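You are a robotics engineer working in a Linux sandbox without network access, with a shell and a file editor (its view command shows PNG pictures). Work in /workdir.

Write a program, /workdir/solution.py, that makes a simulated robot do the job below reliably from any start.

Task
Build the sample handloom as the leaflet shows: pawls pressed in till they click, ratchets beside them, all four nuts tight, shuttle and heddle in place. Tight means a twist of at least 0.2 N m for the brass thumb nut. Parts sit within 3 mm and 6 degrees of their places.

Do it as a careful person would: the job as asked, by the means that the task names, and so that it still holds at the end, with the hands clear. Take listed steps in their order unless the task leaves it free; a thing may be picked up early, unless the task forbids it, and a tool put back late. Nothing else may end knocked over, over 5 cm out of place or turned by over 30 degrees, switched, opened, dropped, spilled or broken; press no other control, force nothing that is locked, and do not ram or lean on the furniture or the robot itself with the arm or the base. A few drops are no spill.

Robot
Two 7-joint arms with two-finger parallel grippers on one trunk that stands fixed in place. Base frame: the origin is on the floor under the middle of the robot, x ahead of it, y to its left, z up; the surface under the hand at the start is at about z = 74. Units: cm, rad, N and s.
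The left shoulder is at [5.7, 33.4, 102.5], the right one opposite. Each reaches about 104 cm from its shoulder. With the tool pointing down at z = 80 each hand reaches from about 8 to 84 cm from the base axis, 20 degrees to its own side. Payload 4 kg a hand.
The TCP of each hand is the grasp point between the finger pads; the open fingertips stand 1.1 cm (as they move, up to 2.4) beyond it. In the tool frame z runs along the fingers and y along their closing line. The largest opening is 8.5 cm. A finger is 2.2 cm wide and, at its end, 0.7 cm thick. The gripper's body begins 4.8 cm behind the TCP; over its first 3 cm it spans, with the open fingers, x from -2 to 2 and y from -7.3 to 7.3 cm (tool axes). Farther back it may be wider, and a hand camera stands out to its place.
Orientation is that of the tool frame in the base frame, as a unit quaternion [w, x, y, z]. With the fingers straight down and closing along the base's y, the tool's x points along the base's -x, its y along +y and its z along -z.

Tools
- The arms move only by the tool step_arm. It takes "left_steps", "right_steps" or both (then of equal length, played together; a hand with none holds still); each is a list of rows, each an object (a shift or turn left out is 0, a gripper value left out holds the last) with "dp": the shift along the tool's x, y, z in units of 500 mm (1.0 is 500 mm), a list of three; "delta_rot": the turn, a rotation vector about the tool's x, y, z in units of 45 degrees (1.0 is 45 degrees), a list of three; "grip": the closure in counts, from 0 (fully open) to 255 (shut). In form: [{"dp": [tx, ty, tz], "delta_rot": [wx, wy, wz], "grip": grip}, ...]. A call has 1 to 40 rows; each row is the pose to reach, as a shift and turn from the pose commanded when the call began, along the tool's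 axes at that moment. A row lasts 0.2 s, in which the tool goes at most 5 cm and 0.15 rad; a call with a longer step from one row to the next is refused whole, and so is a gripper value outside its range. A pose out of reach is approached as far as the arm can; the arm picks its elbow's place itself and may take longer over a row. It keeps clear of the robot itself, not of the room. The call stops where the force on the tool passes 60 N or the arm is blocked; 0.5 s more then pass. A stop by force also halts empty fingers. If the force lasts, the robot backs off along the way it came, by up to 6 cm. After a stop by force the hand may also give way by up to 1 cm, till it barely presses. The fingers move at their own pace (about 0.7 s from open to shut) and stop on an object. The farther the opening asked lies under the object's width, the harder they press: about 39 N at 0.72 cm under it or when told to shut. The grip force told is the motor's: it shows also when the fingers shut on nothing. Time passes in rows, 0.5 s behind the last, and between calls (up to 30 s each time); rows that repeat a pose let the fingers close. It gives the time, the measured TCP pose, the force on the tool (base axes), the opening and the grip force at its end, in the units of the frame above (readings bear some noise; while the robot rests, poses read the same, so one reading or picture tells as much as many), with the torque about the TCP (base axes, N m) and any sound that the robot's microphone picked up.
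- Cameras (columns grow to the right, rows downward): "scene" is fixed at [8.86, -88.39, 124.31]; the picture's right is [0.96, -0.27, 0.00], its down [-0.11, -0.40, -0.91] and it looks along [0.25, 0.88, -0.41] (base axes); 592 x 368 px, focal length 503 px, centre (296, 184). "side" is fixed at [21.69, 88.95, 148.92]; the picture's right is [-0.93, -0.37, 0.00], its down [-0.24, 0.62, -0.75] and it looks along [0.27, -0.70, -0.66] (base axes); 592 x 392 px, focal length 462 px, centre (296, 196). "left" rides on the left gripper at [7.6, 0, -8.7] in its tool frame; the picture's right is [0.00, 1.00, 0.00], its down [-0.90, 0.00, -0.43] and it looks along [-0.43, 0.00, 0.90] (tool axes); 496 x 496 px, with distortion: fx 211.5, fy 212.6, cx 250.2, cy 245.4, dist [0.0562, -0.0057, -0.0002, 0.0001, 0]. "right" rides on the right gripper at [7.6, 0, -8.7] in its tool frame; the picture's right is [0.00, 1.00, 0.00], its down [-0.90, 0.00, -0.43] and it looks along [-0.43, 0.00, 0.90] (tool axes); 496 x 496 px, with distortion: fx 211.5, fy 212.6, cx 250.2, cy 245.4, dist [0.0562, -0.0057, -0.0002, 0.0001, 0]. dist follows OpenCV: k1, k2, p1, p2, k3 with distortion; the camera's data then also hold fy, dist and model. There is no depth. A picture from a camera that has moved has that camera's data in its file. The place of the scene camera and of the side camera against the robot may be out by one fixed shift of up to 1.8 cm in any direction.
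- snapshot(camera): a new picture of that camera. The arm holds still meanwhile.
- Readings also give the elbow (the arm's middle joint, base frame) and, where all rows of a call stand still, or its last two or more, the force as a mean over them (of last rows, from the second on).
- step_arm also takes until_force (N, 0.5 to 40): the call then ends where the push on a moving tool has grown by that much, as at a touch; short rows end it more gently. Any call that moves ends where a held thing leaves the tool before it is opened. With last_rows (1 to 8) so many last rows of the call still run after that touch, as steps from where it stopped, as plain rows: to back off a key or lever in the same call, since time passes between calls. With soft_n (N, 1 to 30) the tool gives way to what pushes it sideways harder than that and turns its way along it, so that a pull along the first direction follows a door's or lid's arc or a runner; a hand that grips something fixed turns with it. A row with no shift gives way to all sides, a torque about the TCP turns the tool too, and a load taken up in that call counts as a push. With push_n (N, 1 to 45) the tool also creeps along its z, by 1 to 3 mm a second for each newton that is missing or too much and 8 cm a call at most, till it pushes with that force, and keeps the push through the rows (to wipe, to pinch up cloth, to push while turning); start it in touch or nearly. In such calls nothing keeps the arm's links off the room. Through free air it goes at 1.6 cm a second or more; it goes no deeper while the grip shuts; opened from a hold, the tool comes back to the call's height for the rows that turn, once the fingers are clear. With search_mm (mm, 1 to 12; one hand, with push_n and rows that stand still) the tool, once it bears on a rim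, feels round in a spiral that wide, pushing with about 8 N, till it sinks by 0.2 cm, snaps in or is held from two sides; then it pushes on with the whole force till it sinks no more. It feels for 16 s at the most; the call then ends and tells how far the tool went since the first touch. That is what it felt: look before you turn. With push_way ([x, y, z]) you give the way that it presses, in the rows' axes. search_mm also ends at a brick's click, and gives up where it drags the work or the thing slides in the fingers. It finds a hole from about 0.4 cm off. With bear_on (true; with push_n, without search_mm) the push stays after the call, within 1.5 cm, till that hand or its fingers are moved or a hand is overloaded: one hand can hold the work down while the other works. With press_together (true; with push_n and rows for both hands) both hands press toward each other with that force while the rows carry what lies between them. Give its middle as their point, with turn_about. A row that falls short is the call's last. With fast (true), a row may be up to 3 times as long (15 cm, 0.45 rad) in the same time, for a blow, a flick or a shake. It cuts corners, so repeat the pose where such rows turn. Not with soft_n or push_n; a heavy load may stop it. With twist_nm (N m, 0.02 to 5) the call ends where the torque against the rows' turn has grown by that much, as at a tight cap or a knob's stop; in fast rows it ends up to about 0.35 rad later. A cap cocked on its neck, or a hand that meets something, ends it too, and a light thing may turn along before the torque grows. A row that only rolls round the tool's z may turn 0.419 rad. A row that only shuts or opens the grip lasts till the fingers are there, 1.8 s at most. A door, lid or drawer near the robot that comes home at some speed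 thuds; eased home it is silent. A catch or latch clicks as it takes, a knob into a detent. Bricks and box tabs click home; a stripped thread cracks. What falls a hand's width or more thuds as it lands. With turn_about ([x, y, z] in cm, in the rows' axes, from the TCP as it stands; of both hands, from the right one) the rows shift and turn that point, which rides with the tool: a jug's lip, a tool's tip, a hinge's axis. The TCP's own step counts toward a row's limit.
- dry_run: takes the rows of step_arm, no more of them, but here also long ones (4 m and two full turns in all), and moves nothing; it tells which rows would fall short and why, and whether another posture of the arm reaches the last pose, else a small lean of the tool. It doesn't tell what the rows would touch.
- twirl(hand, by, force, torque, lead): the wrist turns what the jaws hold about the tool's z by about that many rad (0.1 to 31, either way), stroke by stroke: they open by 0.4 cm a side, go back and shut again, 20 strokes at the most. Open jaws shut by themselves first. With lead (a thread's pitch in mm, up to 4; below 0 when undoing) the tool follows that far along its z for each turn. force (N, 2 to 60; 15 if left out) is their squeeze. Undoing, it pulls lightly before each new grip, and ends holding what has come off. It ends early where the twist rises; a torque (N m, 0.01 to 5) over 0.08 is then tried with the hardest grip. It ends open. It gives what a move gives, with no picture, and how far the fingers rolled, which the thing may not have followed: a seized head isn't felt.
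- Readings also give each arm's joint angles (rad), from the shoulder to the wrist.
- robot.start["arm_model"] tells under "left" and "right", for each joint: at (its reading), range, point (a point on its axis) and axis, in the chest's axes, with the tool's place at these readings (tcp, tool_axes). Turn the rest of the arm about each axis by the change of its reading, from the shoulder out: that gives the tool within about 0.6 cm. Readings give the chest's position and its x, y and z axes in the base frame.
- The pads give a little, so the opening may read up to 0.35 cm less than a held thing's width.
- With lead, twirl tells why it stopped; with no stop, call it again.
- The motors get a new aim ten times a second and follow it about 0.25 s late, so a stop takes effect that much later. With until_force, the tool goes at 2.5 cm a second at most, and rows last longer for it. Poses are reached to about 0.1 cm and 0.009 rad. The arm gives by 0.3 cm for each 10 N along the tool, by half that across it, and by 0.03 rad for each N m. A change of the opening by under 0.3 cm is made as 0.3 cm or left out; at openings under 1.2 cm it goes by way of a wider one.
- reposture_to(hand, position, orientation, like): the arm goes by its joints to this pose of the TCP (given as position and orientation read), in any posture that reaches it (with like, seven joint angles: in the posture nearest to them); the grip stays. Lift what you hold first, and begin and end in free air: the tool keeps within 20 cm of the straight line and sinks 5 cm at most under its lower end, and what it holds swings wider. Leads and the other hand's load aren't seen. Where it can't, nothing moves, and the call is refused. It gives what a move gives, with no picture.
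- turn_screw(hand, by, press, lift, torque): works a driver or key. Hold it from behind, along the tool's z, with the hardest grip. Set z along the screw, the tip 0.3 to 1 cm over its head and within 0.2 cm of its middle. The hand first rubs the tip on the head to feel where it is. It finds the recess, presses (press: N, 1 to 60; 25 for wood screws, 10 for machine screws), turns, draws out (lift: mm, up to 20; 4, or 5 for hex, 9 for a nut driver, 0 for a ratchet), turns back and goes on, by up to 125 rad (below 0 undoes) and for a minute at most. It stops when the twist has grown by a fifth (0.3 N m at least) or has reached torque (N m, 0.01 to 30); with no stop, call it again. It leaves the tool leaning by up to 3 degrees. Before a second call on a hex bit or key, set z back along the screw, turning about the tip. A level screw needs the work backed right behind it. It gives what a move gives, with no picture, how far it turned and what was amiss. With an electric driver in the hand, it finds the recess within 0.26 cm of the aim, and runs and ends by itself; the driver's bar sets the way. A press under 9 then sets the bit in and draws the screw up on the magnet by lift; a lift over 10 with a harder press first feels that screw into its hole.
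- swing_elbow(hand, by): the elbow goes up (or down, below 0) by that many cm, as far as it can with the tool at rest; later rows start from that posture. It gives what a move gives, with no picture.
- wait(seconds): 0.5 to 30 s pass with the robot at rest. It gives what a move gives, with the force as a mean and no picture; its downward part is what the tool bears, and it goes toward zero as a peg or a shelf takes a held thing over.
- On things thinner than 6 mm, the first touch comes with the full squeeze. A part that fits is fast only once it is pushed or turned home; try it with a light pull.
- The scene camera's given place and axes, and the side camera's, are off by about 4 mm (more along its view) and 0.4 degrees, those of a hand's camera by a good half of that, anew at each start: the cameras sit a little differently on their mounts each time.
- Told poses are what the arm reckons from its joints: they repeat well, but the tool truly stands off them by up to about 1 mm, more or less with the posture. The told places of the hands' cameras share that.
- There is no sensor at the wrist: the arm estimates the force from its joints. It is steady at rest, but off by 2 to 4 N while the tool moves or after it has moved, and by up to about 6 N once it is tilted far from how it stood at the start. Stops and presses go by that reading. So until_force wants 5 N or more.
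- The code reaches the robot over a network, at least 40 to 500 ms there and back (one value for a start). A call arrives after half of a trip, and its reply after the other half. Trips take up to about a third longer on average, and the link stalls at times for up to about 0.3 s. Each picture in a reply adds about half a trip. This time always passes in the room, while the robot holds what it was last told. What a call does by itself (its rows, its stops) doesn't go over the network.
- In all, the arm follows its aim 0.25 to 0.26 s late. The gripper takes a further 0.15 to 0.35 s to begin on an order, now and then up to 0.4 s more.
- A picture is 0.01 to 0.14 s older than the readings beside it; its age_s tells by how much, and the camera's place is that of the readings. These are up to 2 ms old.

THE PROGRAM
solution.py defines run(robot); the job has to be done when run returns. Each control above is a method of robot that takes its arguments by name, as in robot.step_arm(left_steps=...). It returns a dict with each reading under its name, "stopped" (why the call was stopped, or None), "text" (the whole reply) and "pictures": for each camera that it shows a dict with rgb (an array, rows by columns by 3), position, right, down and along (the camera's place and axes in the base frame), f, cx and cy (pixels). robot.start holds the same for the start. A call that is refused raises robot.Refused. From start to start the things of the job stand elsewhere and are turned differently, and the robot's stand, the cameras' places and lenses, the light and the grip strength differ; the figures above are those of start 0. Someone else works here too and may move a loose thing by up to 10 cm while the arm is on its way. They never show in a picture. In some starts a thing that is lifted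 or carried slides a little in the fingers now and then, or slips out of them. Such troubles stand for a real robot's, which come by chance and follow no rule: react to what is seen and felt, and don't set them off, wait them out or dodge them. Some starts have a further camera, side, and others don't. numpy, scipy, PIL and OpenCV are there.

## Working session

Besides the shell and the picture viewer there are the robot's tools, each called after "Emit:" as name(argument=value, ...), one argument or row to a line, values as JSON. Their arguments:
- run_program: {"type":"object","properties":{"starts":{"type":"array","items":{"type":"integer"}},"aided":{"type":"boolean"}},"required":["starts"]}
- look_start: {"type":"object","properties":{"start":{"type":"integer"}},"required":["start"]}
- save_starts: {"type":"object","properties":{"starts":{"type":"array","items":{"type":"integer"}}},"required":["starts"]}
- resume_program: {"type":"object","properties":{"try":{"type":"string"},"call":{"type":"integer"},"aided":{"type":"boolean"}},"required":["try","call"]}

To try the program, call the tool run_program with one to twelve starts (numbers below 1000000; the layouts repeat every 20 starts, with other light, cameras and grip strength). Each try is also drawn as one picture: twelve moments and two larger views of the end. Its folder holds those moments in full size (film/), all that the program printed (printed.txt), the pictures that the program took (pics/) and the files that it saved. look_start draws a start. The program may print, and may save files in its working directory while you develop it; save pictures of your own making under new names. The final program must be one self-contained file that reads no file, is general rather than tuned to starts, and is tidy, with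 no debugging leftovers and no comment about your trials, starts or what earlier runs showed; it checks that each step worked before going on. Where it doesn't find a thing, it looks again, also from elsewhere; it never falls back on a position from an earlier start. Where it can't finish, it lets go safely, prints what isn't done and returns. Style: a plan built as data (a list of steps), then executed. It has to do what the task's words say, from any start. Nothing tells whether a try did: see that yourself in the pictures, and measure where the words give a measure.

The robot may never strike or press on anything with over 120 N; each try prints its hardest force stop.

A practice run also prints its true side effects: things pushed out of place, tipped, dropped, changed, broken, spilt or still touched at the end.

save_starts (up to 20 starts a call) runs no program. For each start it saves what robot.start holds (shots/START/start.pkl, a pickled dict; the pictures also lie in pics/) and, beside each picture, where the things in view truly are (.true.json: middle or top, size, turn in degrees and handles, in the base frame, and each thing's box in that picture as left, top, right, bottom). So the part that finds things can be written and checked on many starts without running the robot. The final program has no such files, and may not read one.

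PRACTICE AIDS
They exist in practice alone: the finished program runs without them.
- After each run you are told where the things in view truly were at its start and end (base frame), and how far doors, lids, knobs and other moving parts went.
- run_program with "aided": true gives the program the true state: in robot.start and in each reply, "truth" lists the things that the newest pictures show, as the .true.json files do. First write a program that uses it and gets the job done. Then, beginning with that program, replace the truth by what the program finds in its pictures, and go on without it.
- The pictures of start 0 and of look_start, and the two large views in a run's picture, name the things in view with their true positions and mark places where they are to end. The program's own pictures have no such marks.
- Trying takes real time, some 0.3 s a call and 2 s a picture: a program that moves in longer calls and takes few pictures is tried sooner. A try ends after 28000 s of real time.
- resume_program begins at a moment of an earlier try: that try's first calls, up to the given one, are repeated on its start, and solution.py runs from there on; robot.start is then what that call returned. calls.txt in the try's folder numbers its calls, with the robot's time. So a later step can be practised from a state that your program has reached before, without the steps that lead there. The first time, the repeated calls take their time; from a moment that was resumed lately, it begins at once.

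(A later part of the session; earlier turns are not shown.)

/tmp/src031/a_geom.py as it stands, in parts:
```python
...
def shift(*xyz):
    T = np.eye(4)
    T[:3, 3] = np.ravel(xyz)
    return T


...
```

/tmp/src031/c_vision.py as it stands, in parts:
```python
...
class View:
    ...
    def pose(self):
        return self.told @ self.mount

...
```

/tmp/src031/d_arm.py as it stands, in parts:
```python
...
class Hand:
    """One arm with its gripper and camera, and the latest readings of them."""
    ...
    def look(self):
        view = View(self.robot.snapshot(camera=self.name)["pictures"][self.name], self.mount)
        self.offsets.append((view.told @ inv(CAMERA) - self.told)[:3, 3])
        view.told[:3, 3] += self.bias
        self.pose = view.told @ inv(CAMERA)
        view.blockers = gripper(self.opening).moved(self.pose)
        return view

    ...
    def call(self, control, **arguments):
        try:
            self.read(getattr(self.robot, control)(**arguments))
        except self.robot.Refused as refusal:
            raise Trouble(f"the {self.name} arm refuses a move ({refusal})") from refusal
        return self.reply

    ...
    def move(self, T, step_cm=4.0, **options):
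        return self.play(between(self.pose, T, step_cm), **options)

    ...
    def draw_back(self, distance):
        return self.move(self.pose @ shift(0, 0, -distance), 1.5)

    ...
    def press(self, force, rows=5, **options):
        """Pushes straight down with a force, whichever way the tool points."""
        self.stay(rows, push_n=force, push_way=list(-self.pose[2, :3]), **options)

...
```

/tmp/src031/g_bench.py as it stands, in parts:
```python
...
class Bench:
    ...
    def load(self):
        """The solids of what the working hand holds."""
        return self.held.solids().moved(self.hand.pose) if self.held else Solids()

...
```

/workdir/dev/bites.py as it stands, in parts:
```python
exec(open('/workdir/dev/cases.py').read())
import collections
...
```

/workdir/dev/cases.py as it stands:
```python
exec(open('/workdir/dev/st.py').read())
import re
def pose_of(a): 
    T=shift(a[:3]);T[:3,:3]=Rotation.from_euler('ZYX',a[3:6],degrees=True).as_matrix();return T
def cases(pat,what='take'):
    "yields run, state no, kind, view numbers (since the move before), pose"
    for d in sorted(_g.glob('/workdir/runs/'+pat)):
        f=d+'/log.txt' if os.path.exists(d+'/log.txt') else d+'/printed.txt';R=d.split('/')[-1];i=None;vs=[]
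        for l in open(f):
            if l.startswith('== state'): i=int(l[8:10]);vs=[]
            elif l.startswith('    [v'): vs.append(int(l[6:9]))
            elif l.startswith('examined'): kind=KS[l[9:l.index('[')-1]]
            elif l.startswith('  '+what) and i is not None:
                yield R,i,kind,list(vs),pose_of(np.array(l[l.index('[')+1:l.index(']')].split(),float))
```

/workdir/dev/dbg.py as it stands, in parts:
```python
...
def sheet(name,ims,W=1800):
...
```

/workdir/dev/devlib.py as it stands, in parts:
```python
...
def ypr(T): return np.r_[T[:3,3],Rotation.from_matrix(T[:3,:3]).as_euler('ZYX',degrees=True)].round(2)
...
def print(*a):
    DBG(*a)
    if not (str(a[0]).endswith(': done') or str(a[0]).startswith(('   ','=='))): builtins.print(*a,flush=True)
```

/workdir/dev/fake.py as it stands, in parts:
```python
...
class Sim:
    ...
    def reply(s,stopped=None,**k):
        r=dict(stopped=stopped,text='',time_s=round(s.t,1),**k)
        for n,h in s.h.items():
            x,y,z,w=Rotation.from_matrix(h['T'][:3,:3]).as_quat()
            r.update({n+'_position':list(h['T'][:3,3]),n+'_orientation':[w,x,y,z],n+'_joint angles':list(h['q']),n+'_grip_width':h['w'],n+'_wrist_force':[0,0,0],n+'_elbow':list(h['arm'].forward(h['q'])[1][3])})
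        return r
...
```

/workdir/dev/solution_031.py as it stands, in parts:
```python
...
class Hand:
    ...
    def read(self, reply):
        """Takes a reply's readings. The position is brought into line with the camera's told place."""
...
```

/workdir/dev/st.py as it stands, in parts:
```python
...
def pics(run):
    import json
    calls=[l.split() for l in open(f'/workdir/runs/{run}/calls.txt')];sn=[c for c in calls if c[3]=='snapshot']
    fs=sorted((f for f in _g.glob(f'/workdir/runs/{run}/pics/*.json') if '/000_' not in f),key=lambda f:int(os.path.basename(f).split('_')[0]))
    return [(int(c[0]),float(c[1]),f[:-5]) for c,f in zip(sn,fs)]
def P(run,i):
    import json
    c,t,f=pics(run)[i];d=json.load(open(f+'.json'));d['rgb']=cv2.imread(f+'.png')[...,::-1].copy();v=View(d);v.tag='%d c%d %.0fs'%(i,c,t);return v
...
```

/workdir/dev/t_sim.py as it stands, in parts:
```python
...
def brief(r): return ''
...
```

Emit:
run_program(
  starts=[251,220,221,223,227,229,230,232,233,224,238,235],
)

```text
start 251: the program ran to its end; ended at 1799 s after 633 calls; force stops 0; side effects: none; picture: runs/031_start251/film.png
truly, at the start (base frame, cm): loom cheek middle [44.5, 15.0, 77.3], turned -90.0 degrees; heddle block middle [54.5, 31.0, 77.7], turned 90.0 degrees; loom cheek middle [44.5, 20.2, 77.3], turned -90.0 degrees; heddle block middle [49.7, 38.1, 77.5], turned -51.0 degrees; warp beam middle [41.2, -23.9, 77.2], turned -90.0 degrees; cloth beam middle [41.2, -31.6, 77.2], turned -90.0 degrees; bearing block middle [34.4, 34.2, 75.5], turned 140.0 degrees; bearing block middle [23.8, 18.2, 75.5], turned 55.0 degrees; bearing block middle [47.6, 30.4, 75.5], turned 90.0 degrees; bearing block middle [41.2, 39.2, 75.5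], turned -147.0 degrees; rigid heddle middle [44.5, 25.5, 79.2], turned 0.0 degrees; orange stick shuttle middle [44.5, -38.5, 76.2], turned 0.0 degrees; ratchet pawl middle [27.5, -9.5, 78.0], turned -90.0 degrees; ratchet pawl middle [27.5, -15.5, 78.0], turned -90.0 degrees; brass thumb nut middle [37.0, -45.0, 75.6], turned -90.0 degrees; brass thumb nut middle [43.0, -45.0, 75.6], turned -90.0 degrees
truly, at the end (base frame, cm): loom cheek middle [44.2, 8.4, 78.9], turned -91.0 degrees; heddle block middle [44.2, 8.5, 82.9], turned 89.0 degrees; loom cheek middle [43.7, -14.6, 78.9], turned -92.0 degrees; heddle block middle [43.7, -14.6, 82.9], turned -91.0 degrees; warp beam middle [53.9, -4.9, 81.1], turned 179.0 degrees; cloth beam middle [34.0, -4.4, 81.1], turned 179.0 degrees; bearing block middle [35.2, 8.6, 82.1], turned 89.0 degrees; bearing block middle [52.6, -14.8, 82.1], turned -91.0 degrees; bearing block middle [34.9, -14.4, 82.1], turned 89.0 degrees; bearing block middle [53.0, 8.3, 82.1], turned -91.0 degrees; rigid heddle middle [43.9, -3.0, 86.6], turned 89.0 degrees; orange stick shuttle middle [40.1, -2.9, 81.1], turned -91.0 degrees; ratchet pawl middle [50.7, -17.3, 78.3], turned -92.0 degrees; ratchet pawl middle [36.6, -17.0, 78.3], turned -91.0 degrees; brass thumb nut middle [36.5, -14.4, 83.6], turned -100.0 degrees; brass thumb nut middle [50.9, -14.7, 83.6], turned -101.0 degrees
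back pawl: done
front pawl: done
left cheek: done
right cheek: done
warp beam: done
cloth beam: done
back left bearing block: done
front left bearing block: done
back right bearing block: done
front right bearing block: done
back left nut: done
front left nut: done
back right nut: done
front right nut: done
left heddle block: done
right heddle block: done
shuttle: done
heddle: done

start 220: the program ran to its end; ended at 1939 s after 668 calls; force stops 0; side effects: none; picture: runs/031_start220/film.png
truly, at the start (base frame, cm): loom cheek middle [44.5, 25.0, 77.3], turned -90.0 degrees; heddle block middle [29.3, 27.7, 77.5], turned -28.0 degrees; loom cheek middle [48.0, 30.3, 77.3], turned 88.0 degrees; heddle block middle [64.8, 47.9, 75.0], turned 69.0 degrees; warp beam middle [41.2, -13.9, 77.2], turned -90.0 degrees; cloth beam middle [41.2, -21.6, 77.2], turned -90.0 degrees; bearing block middle [28.3, 39.8, 75.5], turned 81.0 degrees; bearing block middle [28.5, 46.1, 75.5], turned -89.0 degrees; bearing block middle [45.5, 41.0, 75.5], turned -90.0 degrees; bearing block middle [25.9, 34.3, 75.5], turned 76.0 degrees; rigid heddle middle [44.5, 35.5, 79.2], turned 0.0 degrees; orange stick shuttle middle [44.5, -28.5, 76.2], turned 0.0 degrees; ratchet pawl middle [27.5, 0.5, 78.0], turned -90.0 degrees; ratchet pawl middle [27.5, -5.5, 78.0], turned -90.0 degrees; brass thumb nut middle [32.3, -34.1, 75.6], turned 168.0 degrees; brass thumb nut middle [40.9, -37.4, 75.6], turned -172.0 degrees
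truly, at the end (base frame, cm): loom cheek middle [43.9, 20.0, 78.9], turned -95.0 degrees; heddle block middle [43.9, 20.0, 82.9], turned 85.0 degrees; loom cheek middle [42.0, -2.9, 78.9], turned 85.0 degrees; heddle block middle [42.1, -2.9, 82.9], turned -95.0 degrees; warp beam middle [52.8, 6.1, 81.1], turned 175.0 degrees; cloth beam middle [32.9, 7.9, 81.1], turned 175.0 degrees; bearing block middle [35.1, 20.8, 82.1], turned 84.0 degrees; bearing block middle [52.9, 19.2, 82.1], turned -95.0 degrees; bearing block middle [50.9, -3.6, 82.1], turned -95.0 degrees; bearing block middle [33.3, -2.0, 82.1], turned 81.0 degrees; rigid heddle middle [43.0, 8.5, 86.6], turned 85.0 degrees; orange stick shuttle middle [39.2, 8.8, 81.1], turned 85.0 degrees; ratchet pawl middle [34.8, -5.0, 78.3], turned -93.0 degrees; ratchet pawl middle [48.9, -6.1, 78.3], turned -95.0 degrees; brass thumb nut middle [49.3, -3.6, 83.6], turned 158.0 degrees; brass thumb nut middle [36.8, 20.6, 83.6], turned 174.0 degrees
back pawl: done
front pawl: done
left cheek: done
right cheek: done
warp beam: done
cloth beam: done
back left bearing block: done
front left bearing block: done
back right bearing block: done
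front right bearing block: done
back left nut: done
front left nut: done
back right nut: done
front right nut: done
left heddle block: done
right heddle block: done
shuttle: done
heddle: done

start 221: the program ran to its end; ended at 2279 s after 779 calls; force stops 0; side effects: none; picture: runs/031_start221/film.png
truly, at the start (base frame, cm): loom cheek middle [43.8, 16.2, 77.3], turned -88.0 degrees; heddle block middle [54.7, 33.7, 77.7], turned -143.0 degrees; loom cheek middle [44.5, 20.2, 77.3], turned -90.0 degrees; heddle block middle [61.1, 30.8, 76.7], turned -169.0 degrees; warp beam middle [41.1, -23.9, 77.2], turned -90.0 degrees; cloth beam middle [41.1, -31.6, 77.2], turned -90.0 degrees; bearing block middle [27.3, 20.8, 75.5], turned 104.0 degrees; bearing block middle [32.3, 36.6, 75.5], turned -19.0 degrees; bearing block middle [45.4, 29.9, 75.5], turned 80.0 degrees; bearing block middle [26.1, 30.2, 75.5], turned -128.0 degrees; rigid heddle middle [44.5, 25.5, 79.2], turned 0.0 degrees; orange stick shuttle middle [44.5, -38.5, 76.2], turned 0.0 degrees; ratchet pawl middle [27.5, -9.5, 78.0], turned -90.0 degrees; ratchet pawl middle [27.5, -15.5, 78.0], turned -90.0 degrees; brass thumb nut middle [32.5, -49.3, 75.1], turned -15.0 degrees; brass thumb nut middle [39.0, -48.3, 75.6], turned -118.0 degrees
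truly, at the end (base frame, cm): loom cheek middle [44.1, 8.9, 78.9], turned -89.0 degrees; heddle block middle [44.6, -14.2, 82.9], turned -89.0 degrees; loom cheek middle [44.5, -14.1, 78.9], turned -89.0 degrees; heddle block middle [44.0, 8.9, 82.9], turned 91.0 degrees; warp beam middle [54.3, -4.1, 81.1], turned -179.0 degrees; cloth beam middle [34.3, -4.4, 81.1], turned -179.0 degrees; bearing block middle [35.3, 8.6, 82.1], turned 91.0 degrees; bearing block middle [53.0, 8.9, 82.1], turned -89.0 degrees; bearing block middle [35.6, -14.3, 82.1], turned 91.0 degrees; bearing block middle [53.4, -14.0, 82.1], turned -89.0 degrees; rigid heddle middle [44.3, -2.7, 86.6], turned -89.0 degrees; orange stick shuttle middle [40.5, -2.7, 81.1], turned 91.0 degrees; ratchet pawl middle [51.6, -16.6, 78.3], turned -89.0 degrees; ratchet pawl middle [37.5, -16.9, 78.3], turned -88.0 degrees; brass thumb nut middle [36.9, 8.7, 83.6], turned -28.0 degrees; brass thumb nut middle [51.7, -14.0, 83.6], turned -152.0 degrees
back pawl: done
front pawl: done
left cheek: done
right cheek: done
warp beam: done
cloth beam: done
back left bearing block: done
front left bearing block: done
back right bearing block: done
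front right bearing block: done
back left nut: done
front left nut: a thumb nut slipped out of the right hand
front left nut: done
back right nut: a thumb nut slipped out of the right hand
back right nut: a thumb nut slipped out of the right hand
back right nut: done
front right nut: done
left heddle block: done
right heddle block: done
shuttle: done
heddle: done

start 223: the program ran to its end; ended at 2225 s after 925 calls; force stops 0; side effects: none; picture: runs/031_start223/film.png
truly, at the start (base frame, cm): loom cheek middle [49.5, 20.0, 77.3], turned -90.0 degrees; heddle block middle [57.7, 38.8, 77.6], turned -126.0 degrees; loom cheek middle [49.5, 25.2, 77.3], turned -90.0 degrees; heddle block middle [65.6, 43.4, 76.7], turned -19.0 degrees; warp beam middle [46.1, -18.9, 77.2], turned -90.0 degrees; cloth beam middle [46.1, -26.6, 77.2], turned -90.0 degrees; bearing block middle [32.5, 40.9, 75.5], turned -83.0 degrees; bearing block middle [40.7, 41.8, 75.5], turned 123.0 degrees; bearing block middle [36.1, 34.5, 75.5], turned -114.0 degrees; bearing block middle [49.2, 41.1, 75.5], turned 9.0 degrees; rigid heddle middle [49.5, 30.5, 79.2], turned 0.0 degrees; orange stick shuttle middle [49.5, -33.5, 76.2], turned 0.0 degrees; ratchet pawl middle [32.5, -4.5, 78.0], turned -90.0 degrees; ratchet pawl middle [32.5, -10.5, 78.0], turned -90.0 degrees; brass thumb nut middle [37.0, -44.6, 74.9], turned -71.0 degrees; brass thumb nut middle [49.2, -44.9, 75.3], turned 4.0 degrees
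truly, at the end (base frame, cm): loom cheek middle [49.5, 13.7, 78.9], turned -90.0 degrees; heddle block middle [49.6, -9.4, 82.9], turned -90.0 degrees; loom cheek middle [49.5, -9.4, 78.9], turned -90.0 degrees; heddle block middle [49.6, 13.7, 82.9], turned 90.0 degrees; warp beam middle [59.5, 0.6, 81.1], turned -180.0 degrees; cloth beam middle [39.6, 0.5, 81.1], turned 180.0 degrees; bearing block middle [58.3, -9.3, 82.1], turned -90.0 degrees; bearing block middle [40.6, 13.6, 82.1], turned 90.0 degrees; bearing block middle [40.5, -9.3, 82.1], turned 89.0 degrees; bearing block middle [58.4, 13.7, 82.1], turned -90.0 degrees; rigid heddle middle [49.6, 2.2, 86.6], turned 90.0 degrees; orange stick shuttle middle [45.8, 2.2, 81.1], turned -90.0 degrees; ratchet pawl middle [42.4, -11.9, 78.3], turned -90.0 degrees; ratchet pawl middle [56.5, -11.9, 78.3], turned -90.0 degrees; brass thumb nut middle [42.4, 13.7, 83.6], turned -79.0 degrees; brass thumb nut middle [42.3, -9.3, 83.6], turned -128.0 degrees
back pawl: done
front pawl: done
left cheek: a cheek slipped out of the right hand
left cheek: a cheek slipped out of the left hand
left cheek: done
right cheek: done
warp beam: done
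cloth beam: done
back left bearing block: the bearing block is no longer where it was
back left bearing block: done
front left bearing block: a bearing block slipped out of the left hand
front left bearing block: done
back right bearing block: done
A bearing block is no longer where it was.
front right bearing block: done
back left nut: a thumb nut slipped out of the right hand
back left nut: done
front left nut: done
back right nut: a thumb nut slipped out of the right hand
back right nut: the fingers do not get round the thumb nut
back right nut: done
front right nut: done
left heddle block: done
right heddle block: done
shuttle: done
heddle: done

start 227: the program ran to its end; ended at 436 s after 314 calls; force stops 0; side effects: none; picture: runs/031_start227/film.png
truly, at the start (base frame, cm): loom cheek middle [44.5, 20.0, 77.3], turned -90.0 degrees; heddle block middle [54.5, 36.0, 77.7], turned 90.0 degrees; loom cheek middle [44.5, 25.2, 77.3], turned -90.0 degrees; heddle block middle [63.1, 33.9, 76.7], turned 128.0 degrees; warp beam middle [41.2, -18.9, 77.2], turned -90.0 degrees; cloth beam middle [41.2, -26.6, 77.2], turned -90.0 degrees; bearing block middle [39.2, 36.2, 75.5], turned 1.0 degrees; bearing block middle [32.3, 44.0, 75.5], turned 38.0 degrees; bearing block middle [45.5, 36.0, 75.5], turned -90.0 degrees; bearing block middle [25.9, 41.7, 75.5], turned -28.0 degrees; rigid heddle middle [44.5, 30.5, 79.2], turned 0.0 degrees; orange stick shuttle middle [44.5, -33.5, 76.2], turned 0.0 degrees; ratchet pawl middle [27.5, -4.5, 78.0], turned -90.0 degrees; ratchet pawl middle [27.5, -10.5, 78.0], turned -90.0 degrees; brass thumb nut middle [33.4, -38.5, 75.6], turned -180.0 degrees; brass thumb nut middle [34.5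, -44.5, 74.9], turned 76.0 degrees
truly, at the end (base frame, cm): loom cheek middle [44.5, 20.0, 77.3], turned -90.0 degrees; heddle block middle [54.5, 36.0, 77.7], turned 90.0 degrees; loom cheek middle [44.5, 25.2, 77.3], turned -90.0 degrees; heddle block middle [63.1, 33.9, 76.7], turned 128.0 degrees; warp beam middle [41.2, -18.9, 77.2], turned -90.0 degrees; cloth beam middle [41.2, -26.6, 77.2], turned -90.0 degrees; bearing block middle [39.2, 36.2, 75.5], turned 1.0 degrees; bearing block middle [32.3, 44.0, 75.5], turned 38.0 degrees; bearing block middle [45.5, 36.0, 75.5], turned -90.0 degrees; bearing block middle [25.9, 41.7, 75.5], turned -28.0 degrees; rigid heddle middle [44.5, 30.5, 79.2], turned 0.0 degrees; orange stick shuttle middle [44.5, -33.5, 76.2], turned 0.0 degrees; ratchet pawl middle [27.5, -4.5, 78.0], turned -90.0 degrees; ratchet pawl middle [51.5, -11.8, 78.4], turned -180.0 degrees; brass thumb nut middle [33.4, -38.5, 75.6], turned -180.0 degrees; brass thumb nut middle [34.5, -44.5, 74.9], turned 75.0 degrees
back pawl: the back pawl has not gone home
back pawl: the back pawl has not gone home
back pawl: the back pawl has not gone home
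back pawl: the back pawl has not gone home
back pawl: the back pawl has not gone home
back pawl: the back pawl has not gone home
back pawl: the back pawl has not gone home
back pawl: the back pawl has not gone home
back pawl: the back pawl has not gone home
Stopped: the back pawl could not be put in. Not done: back pawl, front pawl, left cheek, right cheek, warp beam, cloth beam, back left bearing block, front left bearing block, back right bearing block, front right bearing block, back left nut, front left nut, back right nut, front right nut, left heddle block, right heddle block, shuttle, heddle.

start 229: the program ran to its end; ended at 2081 s after 744 calls; force stops 0; side effects: none; picture: runs/031_start229/film.png
truly, at the start (base frame, cm): loom cheek middle [49.5, 25.0, 77.3], turned -90.0 degrees; heddle block middle [59.5, 41.0, 77.7], turned 90.0 degrees; loom cheek middle [49.5, 30.2, 77.3], turned -90.0 degrees; heddle block middle [65.5, 40.1, 76.7], turned -165.0 degrees; warp beam middle [46.2, -13.9, 77.2], turned -90.0 degrees; cloth beam middle [46.2, -21.6, 77.2], turned -90.0 degrees; bearing block middle [50.2, 40.3, 75.5], turned 69.0 degrees; bearing block middle [31.0, 36.2, 75.5], turned 19.0 degrees; bearing block middle [33.1, 28.2, 75.5], turned 82.0 degrees; bearing block middle [50.5, 46.5, 75.5], turned -90.0 degrees; rigid heddle middle [49.5, 35.5, 79.2], turned 0.0 degrees; orange stick shuttle middle [49.5, -28.5, 76.2], turned 0.0 degrees; ratchet pawl middle [32.5, 0.5, 78.0], turned -90.0 degrees; ratchet pawl middle [32.5, -5.5, 78.0], turned -90.0 degrees; brass thumb nut middle [34.5, -33.2, 75.6], turned 14.0 degrees; brass thumb nut middle [40.5, -36.5, 75.6], turned -45.0 degrees
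truly, at the end (base frame, cm): loom cheek middle [49.6, 18.7, 78.9], turned -90.0 degrees; heddle block middle [49.6, 18.7, 82.9], turned 90.0 degrees; loom cheek middle [49.7, -4.3, 78.9], turned -90.0 degrees; heddle block middle [49.7, -4.3, 82.9], turned -90.0 degrees; warp beam middle [59.7, 5.5, 81.1], turned -180.0 degrees; cloth beam middle [39.7, 5.5, 81.1], turned -180.0 degrees; bearing block middle [40.7, -4.3, 82.1], turned 91.0 degrees; bearing block middle [58.6, -4.2, 82.1], turned -91.0 degrees; bearing block middle [58.6, 18.7, 82.1], turned -90.0 degrees; bearing block middle [40.7, 18.7, 82.1], turned 91.0 degrees; rigid heddle middle [49.7, 7.1, 86.6], turned -90.0 degrees; orange stick shuttle middle [45.9, 7.2, 81.1], turned 90.0 degrees; ratchet pawl middle [56.7, -6.8, 78.3], turned -90.0 degrees; ratchet pawl middle [42.6, -6.9, 78.3], turned -90.0 degrees; brass thumb nut middle [42.5, -4.3, 83.6], turned 10.0 degrees; brass thumb nut middle [42.4, 18.7, 83.6], turned -65.0 degrees
back pawl: done
front pawl: done
left cheek: done
right cheek: done
warp beam: done
cloth beam: done
back left bearing block: the bearing block is no longer where it was
back left bearing block: done
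A bearing block is no longer where it was.
front left bearing block: done
back right bearing block: done
front right bearing block: a bearing block slipped out of the left hand
A bearing block is no longer where it was.
front right bearing block: done
back left nut: done
front left nut: a thumb nut slipped out of the right hand
front left nut: done
back right nut: done
front right nut: done
left heddle block: done
right heddle block: done
shuttle: done
heddle: done

start 230: the program ran to its end; ended at 2003 s after 731 calls; force stops 0; side effects: none; picture: runs/031_start230/film.png
truly, at the start (base frame, cm): loom cheek middle [60.6, 20.5, 77.3], turned -94.0 degrees; heddle block middle [70.0, 33.6, 77.5], turned -91.0 degrees; loom cheek middle [64.5, 25.2, 77.3], turned -90.0 degrees; heddle block middle [80.9, 41.0, 76.7], turned -75.0 degrees; warp beam middle [61.2, -18.9, 77.2], turned -90.0 degrees; cloth beam middle [61.2, -26.6, 77.2], turned -90.0 degrees; bearing block middle [55.7, 39.0, 75.5], turned -171.0 degrees; bearing block middle [45.8, 34.1, 75.5], turned -69.0 degrees; bearing block middle [66.2, 38.0, 75.5], turned 92.0 degrees; bearing block middle [65.5, 41.5, 75.5], turned -90.0 degrees; rigid heddle middle [64.5, 30.5, 79.2], turned 0.0 degrees; orange stick shuttle middle [64.5, -33.5, 76.2], turned 0.0 degrees; ratchet pawl middle [47.5, -4.5, 78.0], turned -90.0 degrees; ratchet pawl middle [47.5, -10.5, 78.0], turned -90.0 degrees; brass thumb nut middle [53.7, -45.4, 74.8], turned 59.0 degrees; brass thumb nut middle [64.0, -44.2, 75.2], turned 17.0 degrees
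truly, at the end (base frame, cm): loom cheek middle [63.4, 13.4, 78.9], turned -90.0 degrees; heddle block middle [63.4, 13.4, 82.9], turned 90.0 degrees; loom cheek middle [63.4, -9.7, 78.9], turned -90.0 degrees; heddle block middle [63.4, -9.6, 82.9], turned -90.0 degrees; warp beam middle [73.4, 0.2, 81.1], turned -180.0 degrees; cloth beam middle [53.4, 0.2, 81.1], turned -180.0 degrees; bearing block middle [54.4, 13.3, 82.1], turned 90.0 degrees; bearing block middle [72.3, 13.4, 82.1], turned -90.0 degrees; bearing block middle [54.5, -9.7, 82.1], turned 91.0 degrees; bearing block middle [72.3, -9.6, 82.1], turned -90.0 degrees; rigid heddle middle [63.4, 2.0, 86.6], turned -90.0 degrees; orange stick shuttle middle [59.6, 1.8, 81.1], turned -90.0 degrees; ratchet pawl middle [56.4, -12.2, 78.3], turned -90.0 degrees; ratchet pawl middle [70.5, -12.2, 78.3], turned -90.0 degrees; brass thumb nut middle [56.1, 13.4, 83.6], turned 57.0 degrees; brass thumb nut middle [70.6, -9.6, 83.6], turned 13.0 degrees
back pawl: done
front pawl: done
left cheek: done
right cheek: done
warp beam: done
cloth beam: done
back left bearing block: done
front left bearing block: done
back right bearing block: done
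front right bearing block: done
back left nut: done
front left nut: done
back right nut: a thumb nut slipped out of the right hand
back right nut: done
front right nut: done
left heddle block: done
right heddle block: done
shuttle: done
heddle: done

start 232: the program ran to its end; ended at 2075 s after 676 calls; force stops 0; side effects: none; picture: runs/031_start232/film.png
truly, at the start (base frame, cm): loom cheek middle [59.5, 20.0, 77.3], turned -90.0 degrees; heddle block middle [69.5, 36.0, 77.7], turned 90.0 degrees; loom cheek middle [59.5, 25.2, 77.3], turned -90.0 degrees; heddle block middle [78.7, 44.0, 75.0], turned -97.0 degrees; warp beam middle [56.2, -18.9, 77.2], turned -90.0 degrees; cloth beam middle [56.2, -26.6, 77.2], turned -90.0 degrees; bearing block middle [42.7, 31.2, 75.5], turned -66.0 degrees; bearing block middle [46.1, 44.8, 75.4], turned -26.0 degrees; bearing block middle [43.1, 37.9, 75.5], turned -110.0 degrees; bearing block middle [41.4, 25.8, 75.5], turned -88.0 degrees; rigid heddle middle [59.5, 30.5, 79.2], turned 0.0 degrees; orange stick shuttle middle [59.5, -33.5, 76.2], turned 0.0 degrees; ratchet pawl middle [42.5, -4.5, 78.0], turned -90.0 degrees; ratchet pawl middle [42.5, -10.5, 78.0], turned -90.0 degrees; brass thumb nut middle [48.6, -41.2, 75.6], turned -145.0 degrees; brass thumb nut middle [58.7, -41.7, 75.6], turned -157.0 degrees
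truly, at the end (base frame, cm): loom cheek middle [59.3, 13.8, 78.9], turned -90.0 degrees; heddle block middle [59.4, 13.9, 82.9], turned 90.0 degrees; loom cheek middle [59.4, -9.2, 78.9], turned -90.0 degrees; heddle block middle [59.5, -9.2, 82.9], turned -90.0 degrees; warp beam middle [69.4, 0.7, 81.1], turned -180.0 degrees; cloth beam middle [49.4, 0.7, 81.1], turned -180.0 degrees; bearing block middle [50.4, 13.8, 82.1], turned 90.0 degrees; bearing block middle [50.6, -9.2, 82.1], turned 91.0 degrees; bearing block middle [68.2, 13.8, 82.1], turned -91.0 degrees; bearing block middle [68.4, -9.2, 82.1], turned -90.0 degrees; rigid heddle middle [59.4, 2.4, 86.6], turned -90.0 degrees; orange stick shuttle middle [55.6, 2.4, 81.1], turned -89.0 degrees; ratchet pawl middle [66.5, -11.7, 78.3], turned -90.0 degrees; ratchet pawl middle [52.4, -11.8, 78.3], turned -89.0 degrees; brass thumb nut middle [66.5, 13.9, 83.6], turned -154.0 degrees; brass thumb nut middle [52.1, 13.8, 83.6], turned -165.0 degrees
back pawl: done
front pawl: done
left cheek: done
right cheek: done
warp beam: done
cloth beam: done
back left bearing block: done
front left bearing block: done
back right bearing block: done
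front right bearing block: done
back left nut: done
front left nut: done
back right nut: done
front right nut: done
left heddle block: done
right heddle block: done
shuttle: done
heddle: done

start 233: the program ran to its end; ended at 1959 s after 653 calls; force stops 0; side effects: none; picture: runs/031_start233/film.png
truly, at the start (base frame, cm): loom cheek middle [49.5, 25.0, 77.3], turned -90.0 degrees; heddle block middle [32.9, 44.2, 77.5], turned -42.0 degrees; loom cheek middle [49.5, 30.2, 77.3], turned -90.0 degrees; heddle block middle [67.5, 48.2, 76.7], turned -55.0 degrees; warp beam middle [46.2, -13.9, 77.2], turned -90.0 degrees; cloth beam middle [46.2, -21.6, 77.2], turned -90.0 degrees; bearing block middle [39.1, 41.7, 75.5], turned 116.0 degrees; bearing block middle [40.0, 48.5, 75.5], turned -93.0 degrees; bearing block middle [51.0, 40.3, 75.5], turned 132.0 degrees; bearing block middle [30.8, 33.4, 75.5], turned -141.0 degrees; rigid heddle middle [49.5, 35.5, 79.2], turned 0.0 degrees; orange stick shuttle middle [49.5, -28.5, 76.2], turned 0.0 degrees; ratchet pawl middle [32.5, 0.5, 78.0], turned -90.0 degrees; ratchet pawl middle [32.5, -5.5, 78.0], turned -90.0 degrees; brass thumb nut middle [35.6, -39.5, 74.9], turned -10.0 degrees; brass thumb nut middle [47.1, -39.9, 74.8], turned -93.0 degrees
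truly, at the end (base frame, cm): loom cheek middle [49.4, 18.7, 78.9], turned -90.0 degrees; heddle block middle [49.6, -4.3, 82.9], turned -90.0 degrees; loom cheek middle [49.5, -4.3, 78.9], turned -90.0 degrees; heddle block middle [49.4, 18.8, 82.9], turned 90.0 degrees; warp beam middle [59.5, 5.7, 81.1], turned -179.0 degrees; cloth beam middle [39.4, 5.6, 81.1], turned -180.0 degrees; bearing block middle [40.5, 18.7, 82.1], turned 91.0 degrees; bearing block middle [58.4, 18.7, 82.1], turned -90.0 degrees; bearing block middle [58.4, -4.2, 82.1], turned -90.0 degrees; bearing block middle [40.6, -4.3, 82.1], turned 91.0 degrees; rigid heddle middle [49.5, 7.2, 86.6], turned -90.0 degrees; orange stick shuttle middle [45.7, 7.2, 81.1], turned -90.0 degrees; ratchet pawl middle [56.5, -6.8, 78.3], turned -90.0 degrees; ratchet pawl middle [42.4, -6.9, 78.3], turned -90.0 degrees; brass thumb nut middle [42.3, -4.3, 83.6], turned -20.0 degrees; brass thumb nut middle [56.7, -4.2, 83.6], turned -108.0 degrees
back pawl: done
front pawl: done
left cheek: done
right cheek: done
warp beam: done
cloth beam: done
back left bearing block: done
front left bearing block: done
back right bearing block: done
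front right bearing block: done
back left nut: done
front left nut: done
back right nut: done
front right nut: done
left heddle block: done
right heddle block: done
shuttle: done
heddle: done

start 224: the program ran to its end; ended at 1777 s after 674 calls; force stops 0; side effects: none; picture: runs/031_start224/film.png
truly, at the start (base frame, cm): loom cheek middle [44.5, 15.0, 77.3], turned -90.0 degrees; heddle block middle [34.7, 32.6, 77.5], turned -75.0 degrees; loom cheek middle [44.5, 20.2, 77.3], turned -90.0 degrees; heddle block middle [61.8, 26.6, 76.7], turned 36.0 degrees; warp beam middle [41.2, -23.9, 77.2], turned -90.0 degrees; cloth beam middle [41.2, -31.6, 77.2], turned -90.0 degrees; bearing block middle [36.3, 28.5, 75.5], turned -92.0 degrees; bearing block middle [28.2, 40.4, 75.3], turned -144.0 degrees; bearing block middle [45.5, 31.0, 75.5], turned -90.0 degrees; bearing block middle [25.3, 30.7, 75.5], turned 177.0 degrees; rigid heddle middle [44.5, 25.5, 79.2], turned 0.0 degrees; orange stick shuttle middle [44.5, -38.5, 76.2], turned 0.0 degrees; ratchet pawl middle [27.5, -9.5, 78.0], turned -90.0 degrees; ratchet pawl middle [27.5, -15.5, 78.0], turned -90.0 degrees; brass thumb nut middle [30.3, -46.0, 75.6], turned 26.0 degrees; brass thumb nut middle [36.0, -50.0, 75.3], turned -171.0 degrees
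truly, at the end (base frame, cm): loom cheek middle [44.5, 8.7, 78.9], turned -90.0 degrees; heddle block middle [44.5, 8.7, 82.9], turned 90.0 degrees; loom cheek middle [44.5, -14.3, 78.9], turned -90.0 degrees; heddle block middle [44.5, -14.3, 82.9], turned -90.0 degrees; warp beam middle [54.5, -4.4, 81.1], turned 180.0 degrees; cloth beam middle [34.5, -4.4, 81.1], turned 180.0 degrees; bearing block middle [35.6, -14.4, 82.1], turned 90.0 degrees; bearing block middle [53.4, 8.7, 82.1], turned -90.0 degrees; bearing block middle [35.5, 8.7, 82.1], turned 90.0 degrees; bearing block middle [53.4, -14.2, 82.1], turned -89.0 degrees; rigid heddle middle [44.5, -2.9, 86.6], turned 90.0 degrees; orange stick shuttle middle [40.8, -2.7, 81.1], turned -90.0 degrees; ratchet pawl middle [51.5, -16.9, 78.3], turned -89.0 degrees; ratchet pawl middle [37.4, -16.9, 78.3], turned -90.0 degrees; brass thumb nut middle [37.3, 8.7, 83.6], turned 12.0 degrees; brass thumb nut middle [37.3, -14.3, 83.6], turned 144.0 degrees
back pawl: done
front pawl: done
left cheek: done
right cheek: done
warp beam: done
cloth beam: done
back left bearing block: done
front left bearing block: done
back right bearing block: done
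front right bearing block: done
back left nut: done
front left nut: done
back right nut: done
front right nut: done
left heddle block: done
right heddle block: done
shuttle: done
heddle: done

start 238: the program ran to its end; ended at 2600 s after 966 calls; force stops 0; side effects: none; picture: runs/031_start238/film.png
truly, at the start (base frame, cm): loom cheek middle [59.5, 15.0, 77.3], turned -90.0 degrees; heddle block middle [69.5, 31.0, 77.7], turned 90.0 degrees; loom cheek middle [59.5, 20.2, 77.3], turned -90.0 degrees; heddle block middle [79.7, 35.0, 75.0], turned 116.0 degrees; warp beam middle [56.1, -23.9, 77.2], turned -90.0 degrees; cloth beam middle [56.2, -31.6, 77.2], turned -90.0 degrees; bearing block middle [48.5, 30.9, 75.5], turned 110.0 degrees; bearing block middle [39.9, 18.1, 75.5], turned -68.0 degrees; bearing block middle [60.5, 31.0, 75.5], turned -90.0 degrees; bearing block middle [40.7, 24.5, 75.5], turned 130.0 degrees; rigid heddle middle [59.5, 25.5, 79.2], turned 0.0 degrees; orange stick shuttle middle [59.5, -38.5, 76.2], turned 0.0 degrees; ratchet pawl middle [42.5, -9.5, 78.0], turned -90.0 degrees; ratchet pawl middle [42.5, -15.5, 78.0], turned -90.0 degrees; brass thumb nut middle [46.5, -43.2, 75.6], turned 122.0 degrees; brass thumb nut middle [51.8, -43.2, 75.6], turned 178.0 degrees
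truly, at the end (base frame, cm): loom cheek middle [59.6, 8.9, 78.9], turned -90.0 degrees; heddle block middle [59.6, 9.0, 82.9], turned 90.0 degrees; loom cheek middle [59.6, -14.1, 78.9], turned -90.0 degrees; heddle block middle [59.6, -14.0, 82.9], turned -90.0 degrees; warp beam middle [69.6, -4.3, 81.1], turned 180.0 degrees; cloth beam middle [49.6, -4.1, 81.1], turned 180.0 degrees; bearing block middle [50.6, 8.9, 82.1], turned 90.0 degrees; bearing block middle [68.4, 8.9, 82.1], turned -90.0 degrees; bearing block middle [50.8, -14.0, 82.1], turned 89.0 degrees; bearing block middle [68.5, -14.1, 82.1], turned -90.0 degrees; rigid heddle middle [59.6, -2.5, 86.6], turned -90.0 degrees; orange stick shuttle middle [55.8, -2.5, 81.1], turned 90.0 degrees; ratchet pawl middle [52.6, -16.7, 78.3], turned -90.0 degrees; ratchet pawl middle [66.7, -16.7, 78.3], turned -90.0 degrees; brass thumb nut middle [66.8, -14.1, 83.6], turned 120.0 degrees; brass thumb nut middle [66.8, 8.9, 83.6], turned 164.0 degrees
back pawl: done
front pawl: done
left cheek: done
right cheek: done
warp beam: done
cloth beam: done
back left bearing block: done
front left bearing block: the bearing block is not squarely between the fingers
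front left bearing block: done
A bearing block is no longer where it was.
back right bearing block: done
front right bearing block: done
back left nut: done
front left nut: done
back right nut: done
front right nut: done
left heddle block: done
right heddle block: no hand can take the heddle block as it lies
right heddle block: no hand can take the heddle block as it lies
right heddle block: no hand can take the heddle block as it lies
right heddle block: no hand can take the heddle block as it lies
right heddle block: no hand can take the heddle block as it lies
right heddle block: no hand can take the heddle block as it lies
right heddle block: done
shuttle: done
heddle: done

start 235: the program ran to its end; ended at 1949 s after 689 calls; force stops 0; side effects: none; picture: runs/031_start235/film.png
truly, at the start (base frame, cm): loom cheek middle [64.5, 30.0, 77.3], turned -90.0 degrees; heddle block middle [59.3, 44.6, 77.5], turned -40.0 degrees; loom cheek middle [64.5, 35.2, 77.3], turned -90.0 degrees; heddle block middle [79.8, 51.5, 76.7], turned 165.0 degrees; warp beam middle [61.2, -8.9, 77.2], turned -90.0 degrees; cloth beam middle [61.2, -16.6, 77.2], turned -90.0 degrees; bearing block middle [49.8, 41.8, 75.5], turned -169.0 degrees; bearing block middle [56.8, 54.1, 75.5], turned -139.0 degrees; bearing block middle [65.5, 46.0, 75.5], turned -90.0 degrees; bearing block middle [45.9, 31.6, 75.5], turned 45.0 degrees; rigid heddle middle [64.5, 40.5, 79.2], turned 0.0 degrees; orange stick shuttle middle [64.5, -23.5, 76.2], turned 0.0 degrees; ratchet pawl middle [47.5, 5.5, 78.0], turned -90.0 degrees; ratchet pawl middle [47.5, -0.5, 78.0], turned -90.0 degrees; brass thumb nut middle [54.3, -30.8, 75.6], turned -176.0 degrees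; brass thumb nut middle [58.9, -35.1, 74.8], turned 155.0 degrees
truly, at the end (base frame, cm): loom cheek middle [61.6, 26.2, 78.9], turned -90.0 degrees; heddle block middle [61.7, 3.3, 82.9], turned -90.0 degrees; loom cheek middle [61.7, 3.3, 78.9], turned -90.0 degrees; heddle block middle [61.6, 26.2, 82.9], turned 90.0 degrees; warp beam middle [71.7, 13.1, 81.1], turned -180.0 degrees; cloth beam middle [51.6, 13.0, 81.1], turned -180.0 degrees; bearing block middle [70.7, 3.3, 82.1], turned -90.0 degrees; bearing block middle [70.5, 26.1, 82.1], turned -92.0 degrees; bearing block middle [52.8, 3.1, 82.1], turned 91.0 degrees; bearing block middle [52.6, 26.2, 82.1], turned 91.0 degrees; rigid heddle middle [61.6, 14.7, 86.6], turned -90.0 degrees; orange stick shuttle middle [57.8, 14.6, 81.1], turned 90.0 degrees; ratchet pawl middle [68.8, 0.6, 78.3], turned -91.0 degrees; ratchet pawl middle [54.7, 0.5, 78.3], turned -90.0 degrees; brass thumb nut middle [54.4, 26.1, 83.6], turned 170.0 degrees; brass thumb nut middle [69.0, 3.2, 83.6], turned 149.0 degrees
back pawl: done
front pawl: done
left cheek: done
right cheek: done
warp beam: done
cloth beam: done
back left bearing block: done
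front left bearing block: done
back right bearing block: done
front right bearing block: done
back left nut: done
front left nut: done
back right nut: done
front right nut: done
left heddle block: done
right heddle block: done
shuttle: done
heddle: done
```

```bash
cd /workdir; cat > /tmp/a.py <<'E'
exec(open('/workdir/dev/cases.py').read())
R='031_start227'
L=pics(R)
for i,(c,t,f) in enumerate(L):
    if 22<i<50: print(i,c,int(t),os.path.basename(f)[-5:-3].strip('_'),end=' | ')
c=(51.5,-11.8,79)
sheet('a',[cv2.putText(raw(P(R,i),3,c,50).copy(),P(R,i).tag,(4,16),0,0.55,(0,255,255),2) for i in range(29,41)],1810)
E
OMP_NUM_THREADS=1 python3 -W ignore /tmp/a.py; echo; awk '$1>=78 && $1<=135 {printf "%s:%s:%s ", $1,$2,substr($4,1,4)}' runs/031_start227/calls.txt; echo; grep -h "  pressed" runs/0[12]*/log.txt | sort | uniq -c; cat dev/devlib.py dev/exp.py dev/res.sh | head -60
```

```text
23 55 90 l | 24 57 92 l | 25 59 109 l | 26 61 111 l | 27 65 116 l | 28 69 121 l | 29 74 128 l | 30 77 130 l | 31 86 145 l | 32 90 150 l | 33 94 153 l | 34 103 165 l | 35 112 177 l | 36 114 179 l | 37 116 180 l | 38 119 185 l | 39 128 197 l | 40 137 209 l | 41 139 211 l | 42 141 212 l | 43 144 216 l | 44 153 227 l | 45 162 239 l | 46 165 242 l | 47 167 244 l | 48 170 247 l | 49 179 259 l | 
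78:131.3:step 79:132.1:step 80:134.2:step 81:135.4:step 82:140.6:step 83:142.1:step 84:144.3:step 85:145.5:step 86:145.6:snap 87:146.9:step 88:149.2:step 89:150.2:step 90:150.2:snap 91:151.2:step 92:153.0:step 93:153.7:step 94:153.8:snap 95:155.0:step 96:157.7:step 97:159.8:step 98:161.0:step 99:162.2:step 100:163.2:step 101:164.4:step 102:165.2:step 103:165.3:snap 104:166.4:step 105:169.0:step 106:171.2:step 107:172.4:step 108:173.6:step 109:174.6:step 110:175.6:step 111:177.2:step 112:177.2:snap 113:178.9:step 114:179.0:snap 115:180.6:step 116:180.7:snap 117:184.1:step 118:185.0:step 119:185.1:snap 120:186.9:step 121:189.5:step 122:191.6:step 123:192.8:step 124:194.0:step 125:194.9:step 126:196.2:step 127:197.0:step 128:197.1:snap 129:198.1:step 130:200.9:step 131:203.0:step 132:204.2:step 133:205.4:step 134:206.3:step 135:207.4:step 
      3   pressed 35 False
      9   pressed 35 True
      1   pressed 45 False
      2   pressed 45 True


import pickle, time, resource
np.set_printoptions(precision=2,suppress=True,linewidth=170)
def ypr(T): return np.r_[T[:3,3],Rotation.from_matrix(T[:3,:3]).as_euler('ZYX',degrees=True)].round(2)
def brief(rep):
    skip=('left_','right_','chest','left joints','right joints')
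    return ' | '.join(l for l in rep['text'].split('\n') if not l.startswith(skip))
def keep(view,name,**kw):
    pickle.dump(dict(rgb=cv2.imencode('.png',view.rgb)[1],told=view.told,mount=view.mount.copy(),blockers=(view.blockers.poses,view.blockers.halves,view.blockers.is_rod),**kw),open(name+'.pkl','wb'))
def down(x,y,z,yaw=0): return shift(x,y,z)@turn(Z,yaw)@DOWN
def fmt(a):
    if isinstance(a,(float,np.floating)): return '%.2f'%a
    if isinstance(a,np.ndarray): return '['+' '.join(('%.2f'%x).rstrip('0').rstrip('.') for x in np.ravel(a)+0.0)+']'
    if isinstance(a,tuple): return '('+' '.join(fmt(x) for x in a)+')'
    return str(a)
import builtins
def DBG(*a): builtins.print(*[fmt(x) for x in a],file=open('log.txt','a'))
def print(*a):
    DBG(*a)
    if not (str(a[0]).endswith(': done') or str(a[0]).startswith(('   ','=='))): builtins.print(*a,flush=True)
def travel(H,T,z=95,opening=None):
    q=H.arm.posture(T); top=at_height(T,max(z,T[2,3]))
    up=at_height(H.aim,max(z,H.aim[2,3]))
    path=between(H.aim,up,4.5); a=H.aim; H.aim=up; path+=H.crossing(top,q); H.aim=a; path+=between(top,T,4.5)
    qe,m=H.arm.track(path,H.joints)
    assert m>0.03,(m,qe,q)
    st=H.play(path,opening)
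    if st or abs(qe-H.joints).max()>0.15: print("travel",H.name,"plan",q,"pred",qe,"got",H.joints,st or "")
    assert gap(T,H.pose)[0]<0.5
def say(H,tag): print(tag,H.pose[:3,3],'w',H.opening,'F',H.force,'M',H.moment,brief(H.reply))
def calibrate(H,c):
    V=[]
    for yaw,pitch,dx,dy in ((0,0,-7,0),(90,-20,-2,8),(90,20,-2,-12),(180,15,5,0)):
        travel(H,shift(c[0]+dx,c[1]+dy*H.side,94)@turn(Z,yaw*H.side)@turn(Y,-pitch)@DOWN,94);V.append(H.look())
    B=fit_mount(V,BASE,shift(*c),Solids(),0.05);print('base',ypr(B),'mount',ypr(H.mount),rate_pose(V,BASE,B).support)
    return B
def pick(H,T,w,extra=1.4):
    travel(H,shift(0,0,4)@T,opening=w+extra);H.move(T,1,until_force=8);say(H,'down');H.grip(max(w-1,0));say(H,'gripped');
    G=H.pose;H.move(shift(0,0,5)@H.aim,2);return G
def tool_at(P,point,depth,w,yaw):
    p=apply(P,point);return shift(p+Z*(finger_tip(w)-depth))@turn(Z,yaw+ypr(P)[3])@DOWN
def see(H,shape,T,n=1,**k):
    v=H.look();f=fit_pose([v],shape,T,**k);print('  see',ypr(f.pose),'%.2f'%f.support,f.count);return f.pose,v
#!/bin/bash
# res.sh RUN NN : build a solution.py that resumes from runs/RUN/stateNN.pkl
cd /workdir; echo "RESUME='/workdir/runs/$1/state$2.pkl'" > /tmp/res.py; dev/mk.sh dev/log.py /tmp/res.py $3; grep "== state$2" runs/$1/log.txt
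```

View /workdir/v/a.png

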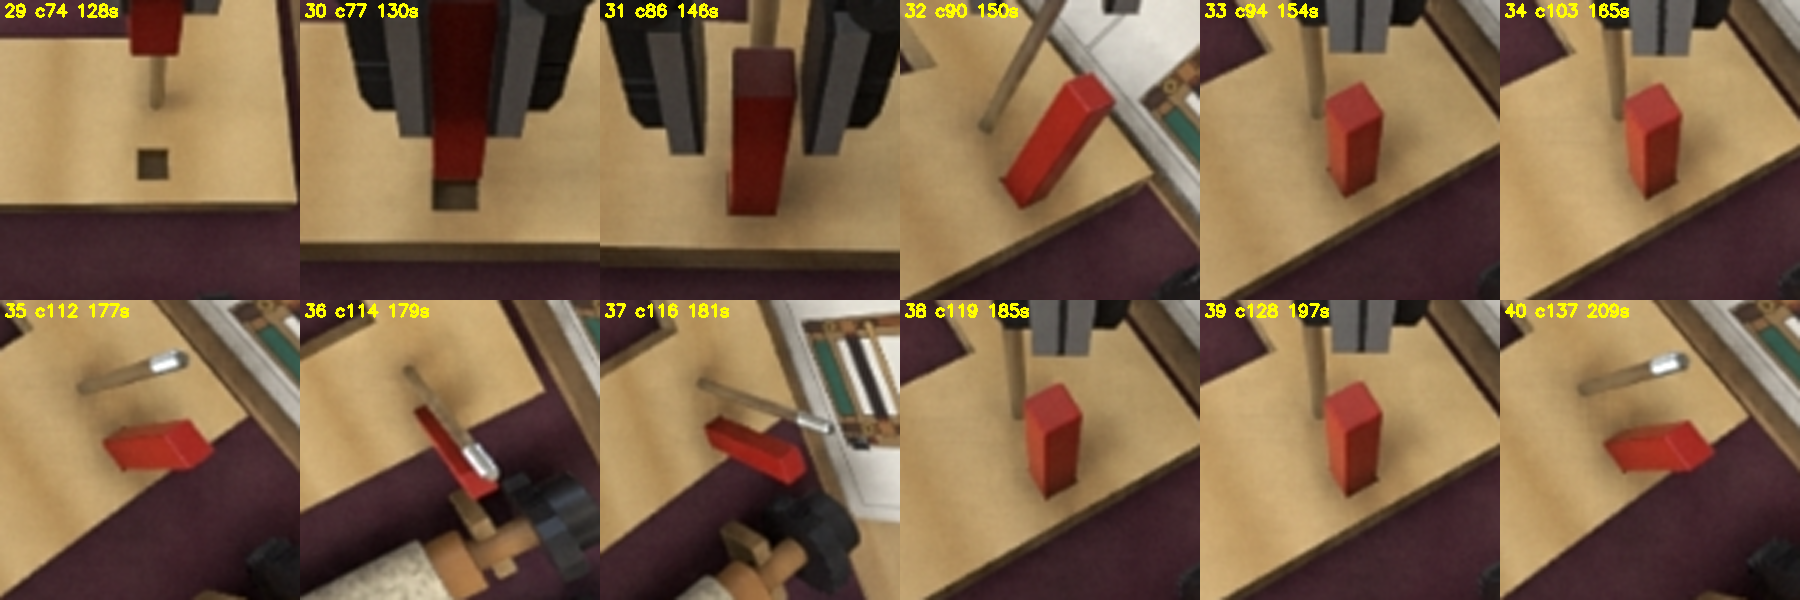

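```bash
cd /workdir; cat > /tmp/x.py <<'E'
def run(robot):
    st=dict(pickle.load(open('/workdir/shots/7/start.pkl','rb')));st.update({k:v for k,v in robot.start.items() if k!='pictures'})
    class W:
        start=st;Refused=robot.Refused
        def __getattr__(s,k): return getattr(robot,k)
    h=Hand(W(),'left')
    def say(t): builtins.print(t,ypr(h.pose),'w',h.opening,'F',h.force,'M',h.reply['left_moment'],brief(h.reply)[:330],flush=True)
    say('start');h.look()
    h.press(35,8);say('35');h.look()
    h.press(45,8);say('45')
    h.press(45,25);say('45 long')
    h.call('wait',seconds=1);say('wait');h.look()
    T=h.pose.copy()
    for k in range(6):
        if h.clicked or h.force[2]>54: break
        h.move(shift(0,0,-0.25)@h.pose,0.1);say('down')
    h.draw_back(4);say('back');h.look()
E
dev/mk.sh /tmp/x.py; sed -n 100,120p src/d_arm.py
```

```text
def between(A, B, step_cm, step_deg=7.5):
    """Poses from just after A up to B."""
    distance, angle = gap(A, B)
    count = max(1, int(np.ceil(max(distance / step_cm, angle / step_deg))))
    return [blend(A, B, k / count) for k in range(1, count + 1)]


def lean_of(T):
    """The least turn that takes a tool from straight down to the way it points, as a rotation vector."""
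    return unit(np.cross(-Z, T[:3, 2])) * np.radians(tilt_of(-T[:3, 2]))


class Hand:
    """One arm with its gripper and camera, and the latest readings of them."""

    def __init__(self, robot, name):
        self.robot, self.name, self.side = robot, name, 1 if name == "left" else -1
        start = robot.start
        chest = frame(start["chest position"], *start["chest axes"][1:])
        self.arm = Kinematics(start["arm_model"][name], chest, self.side)
```

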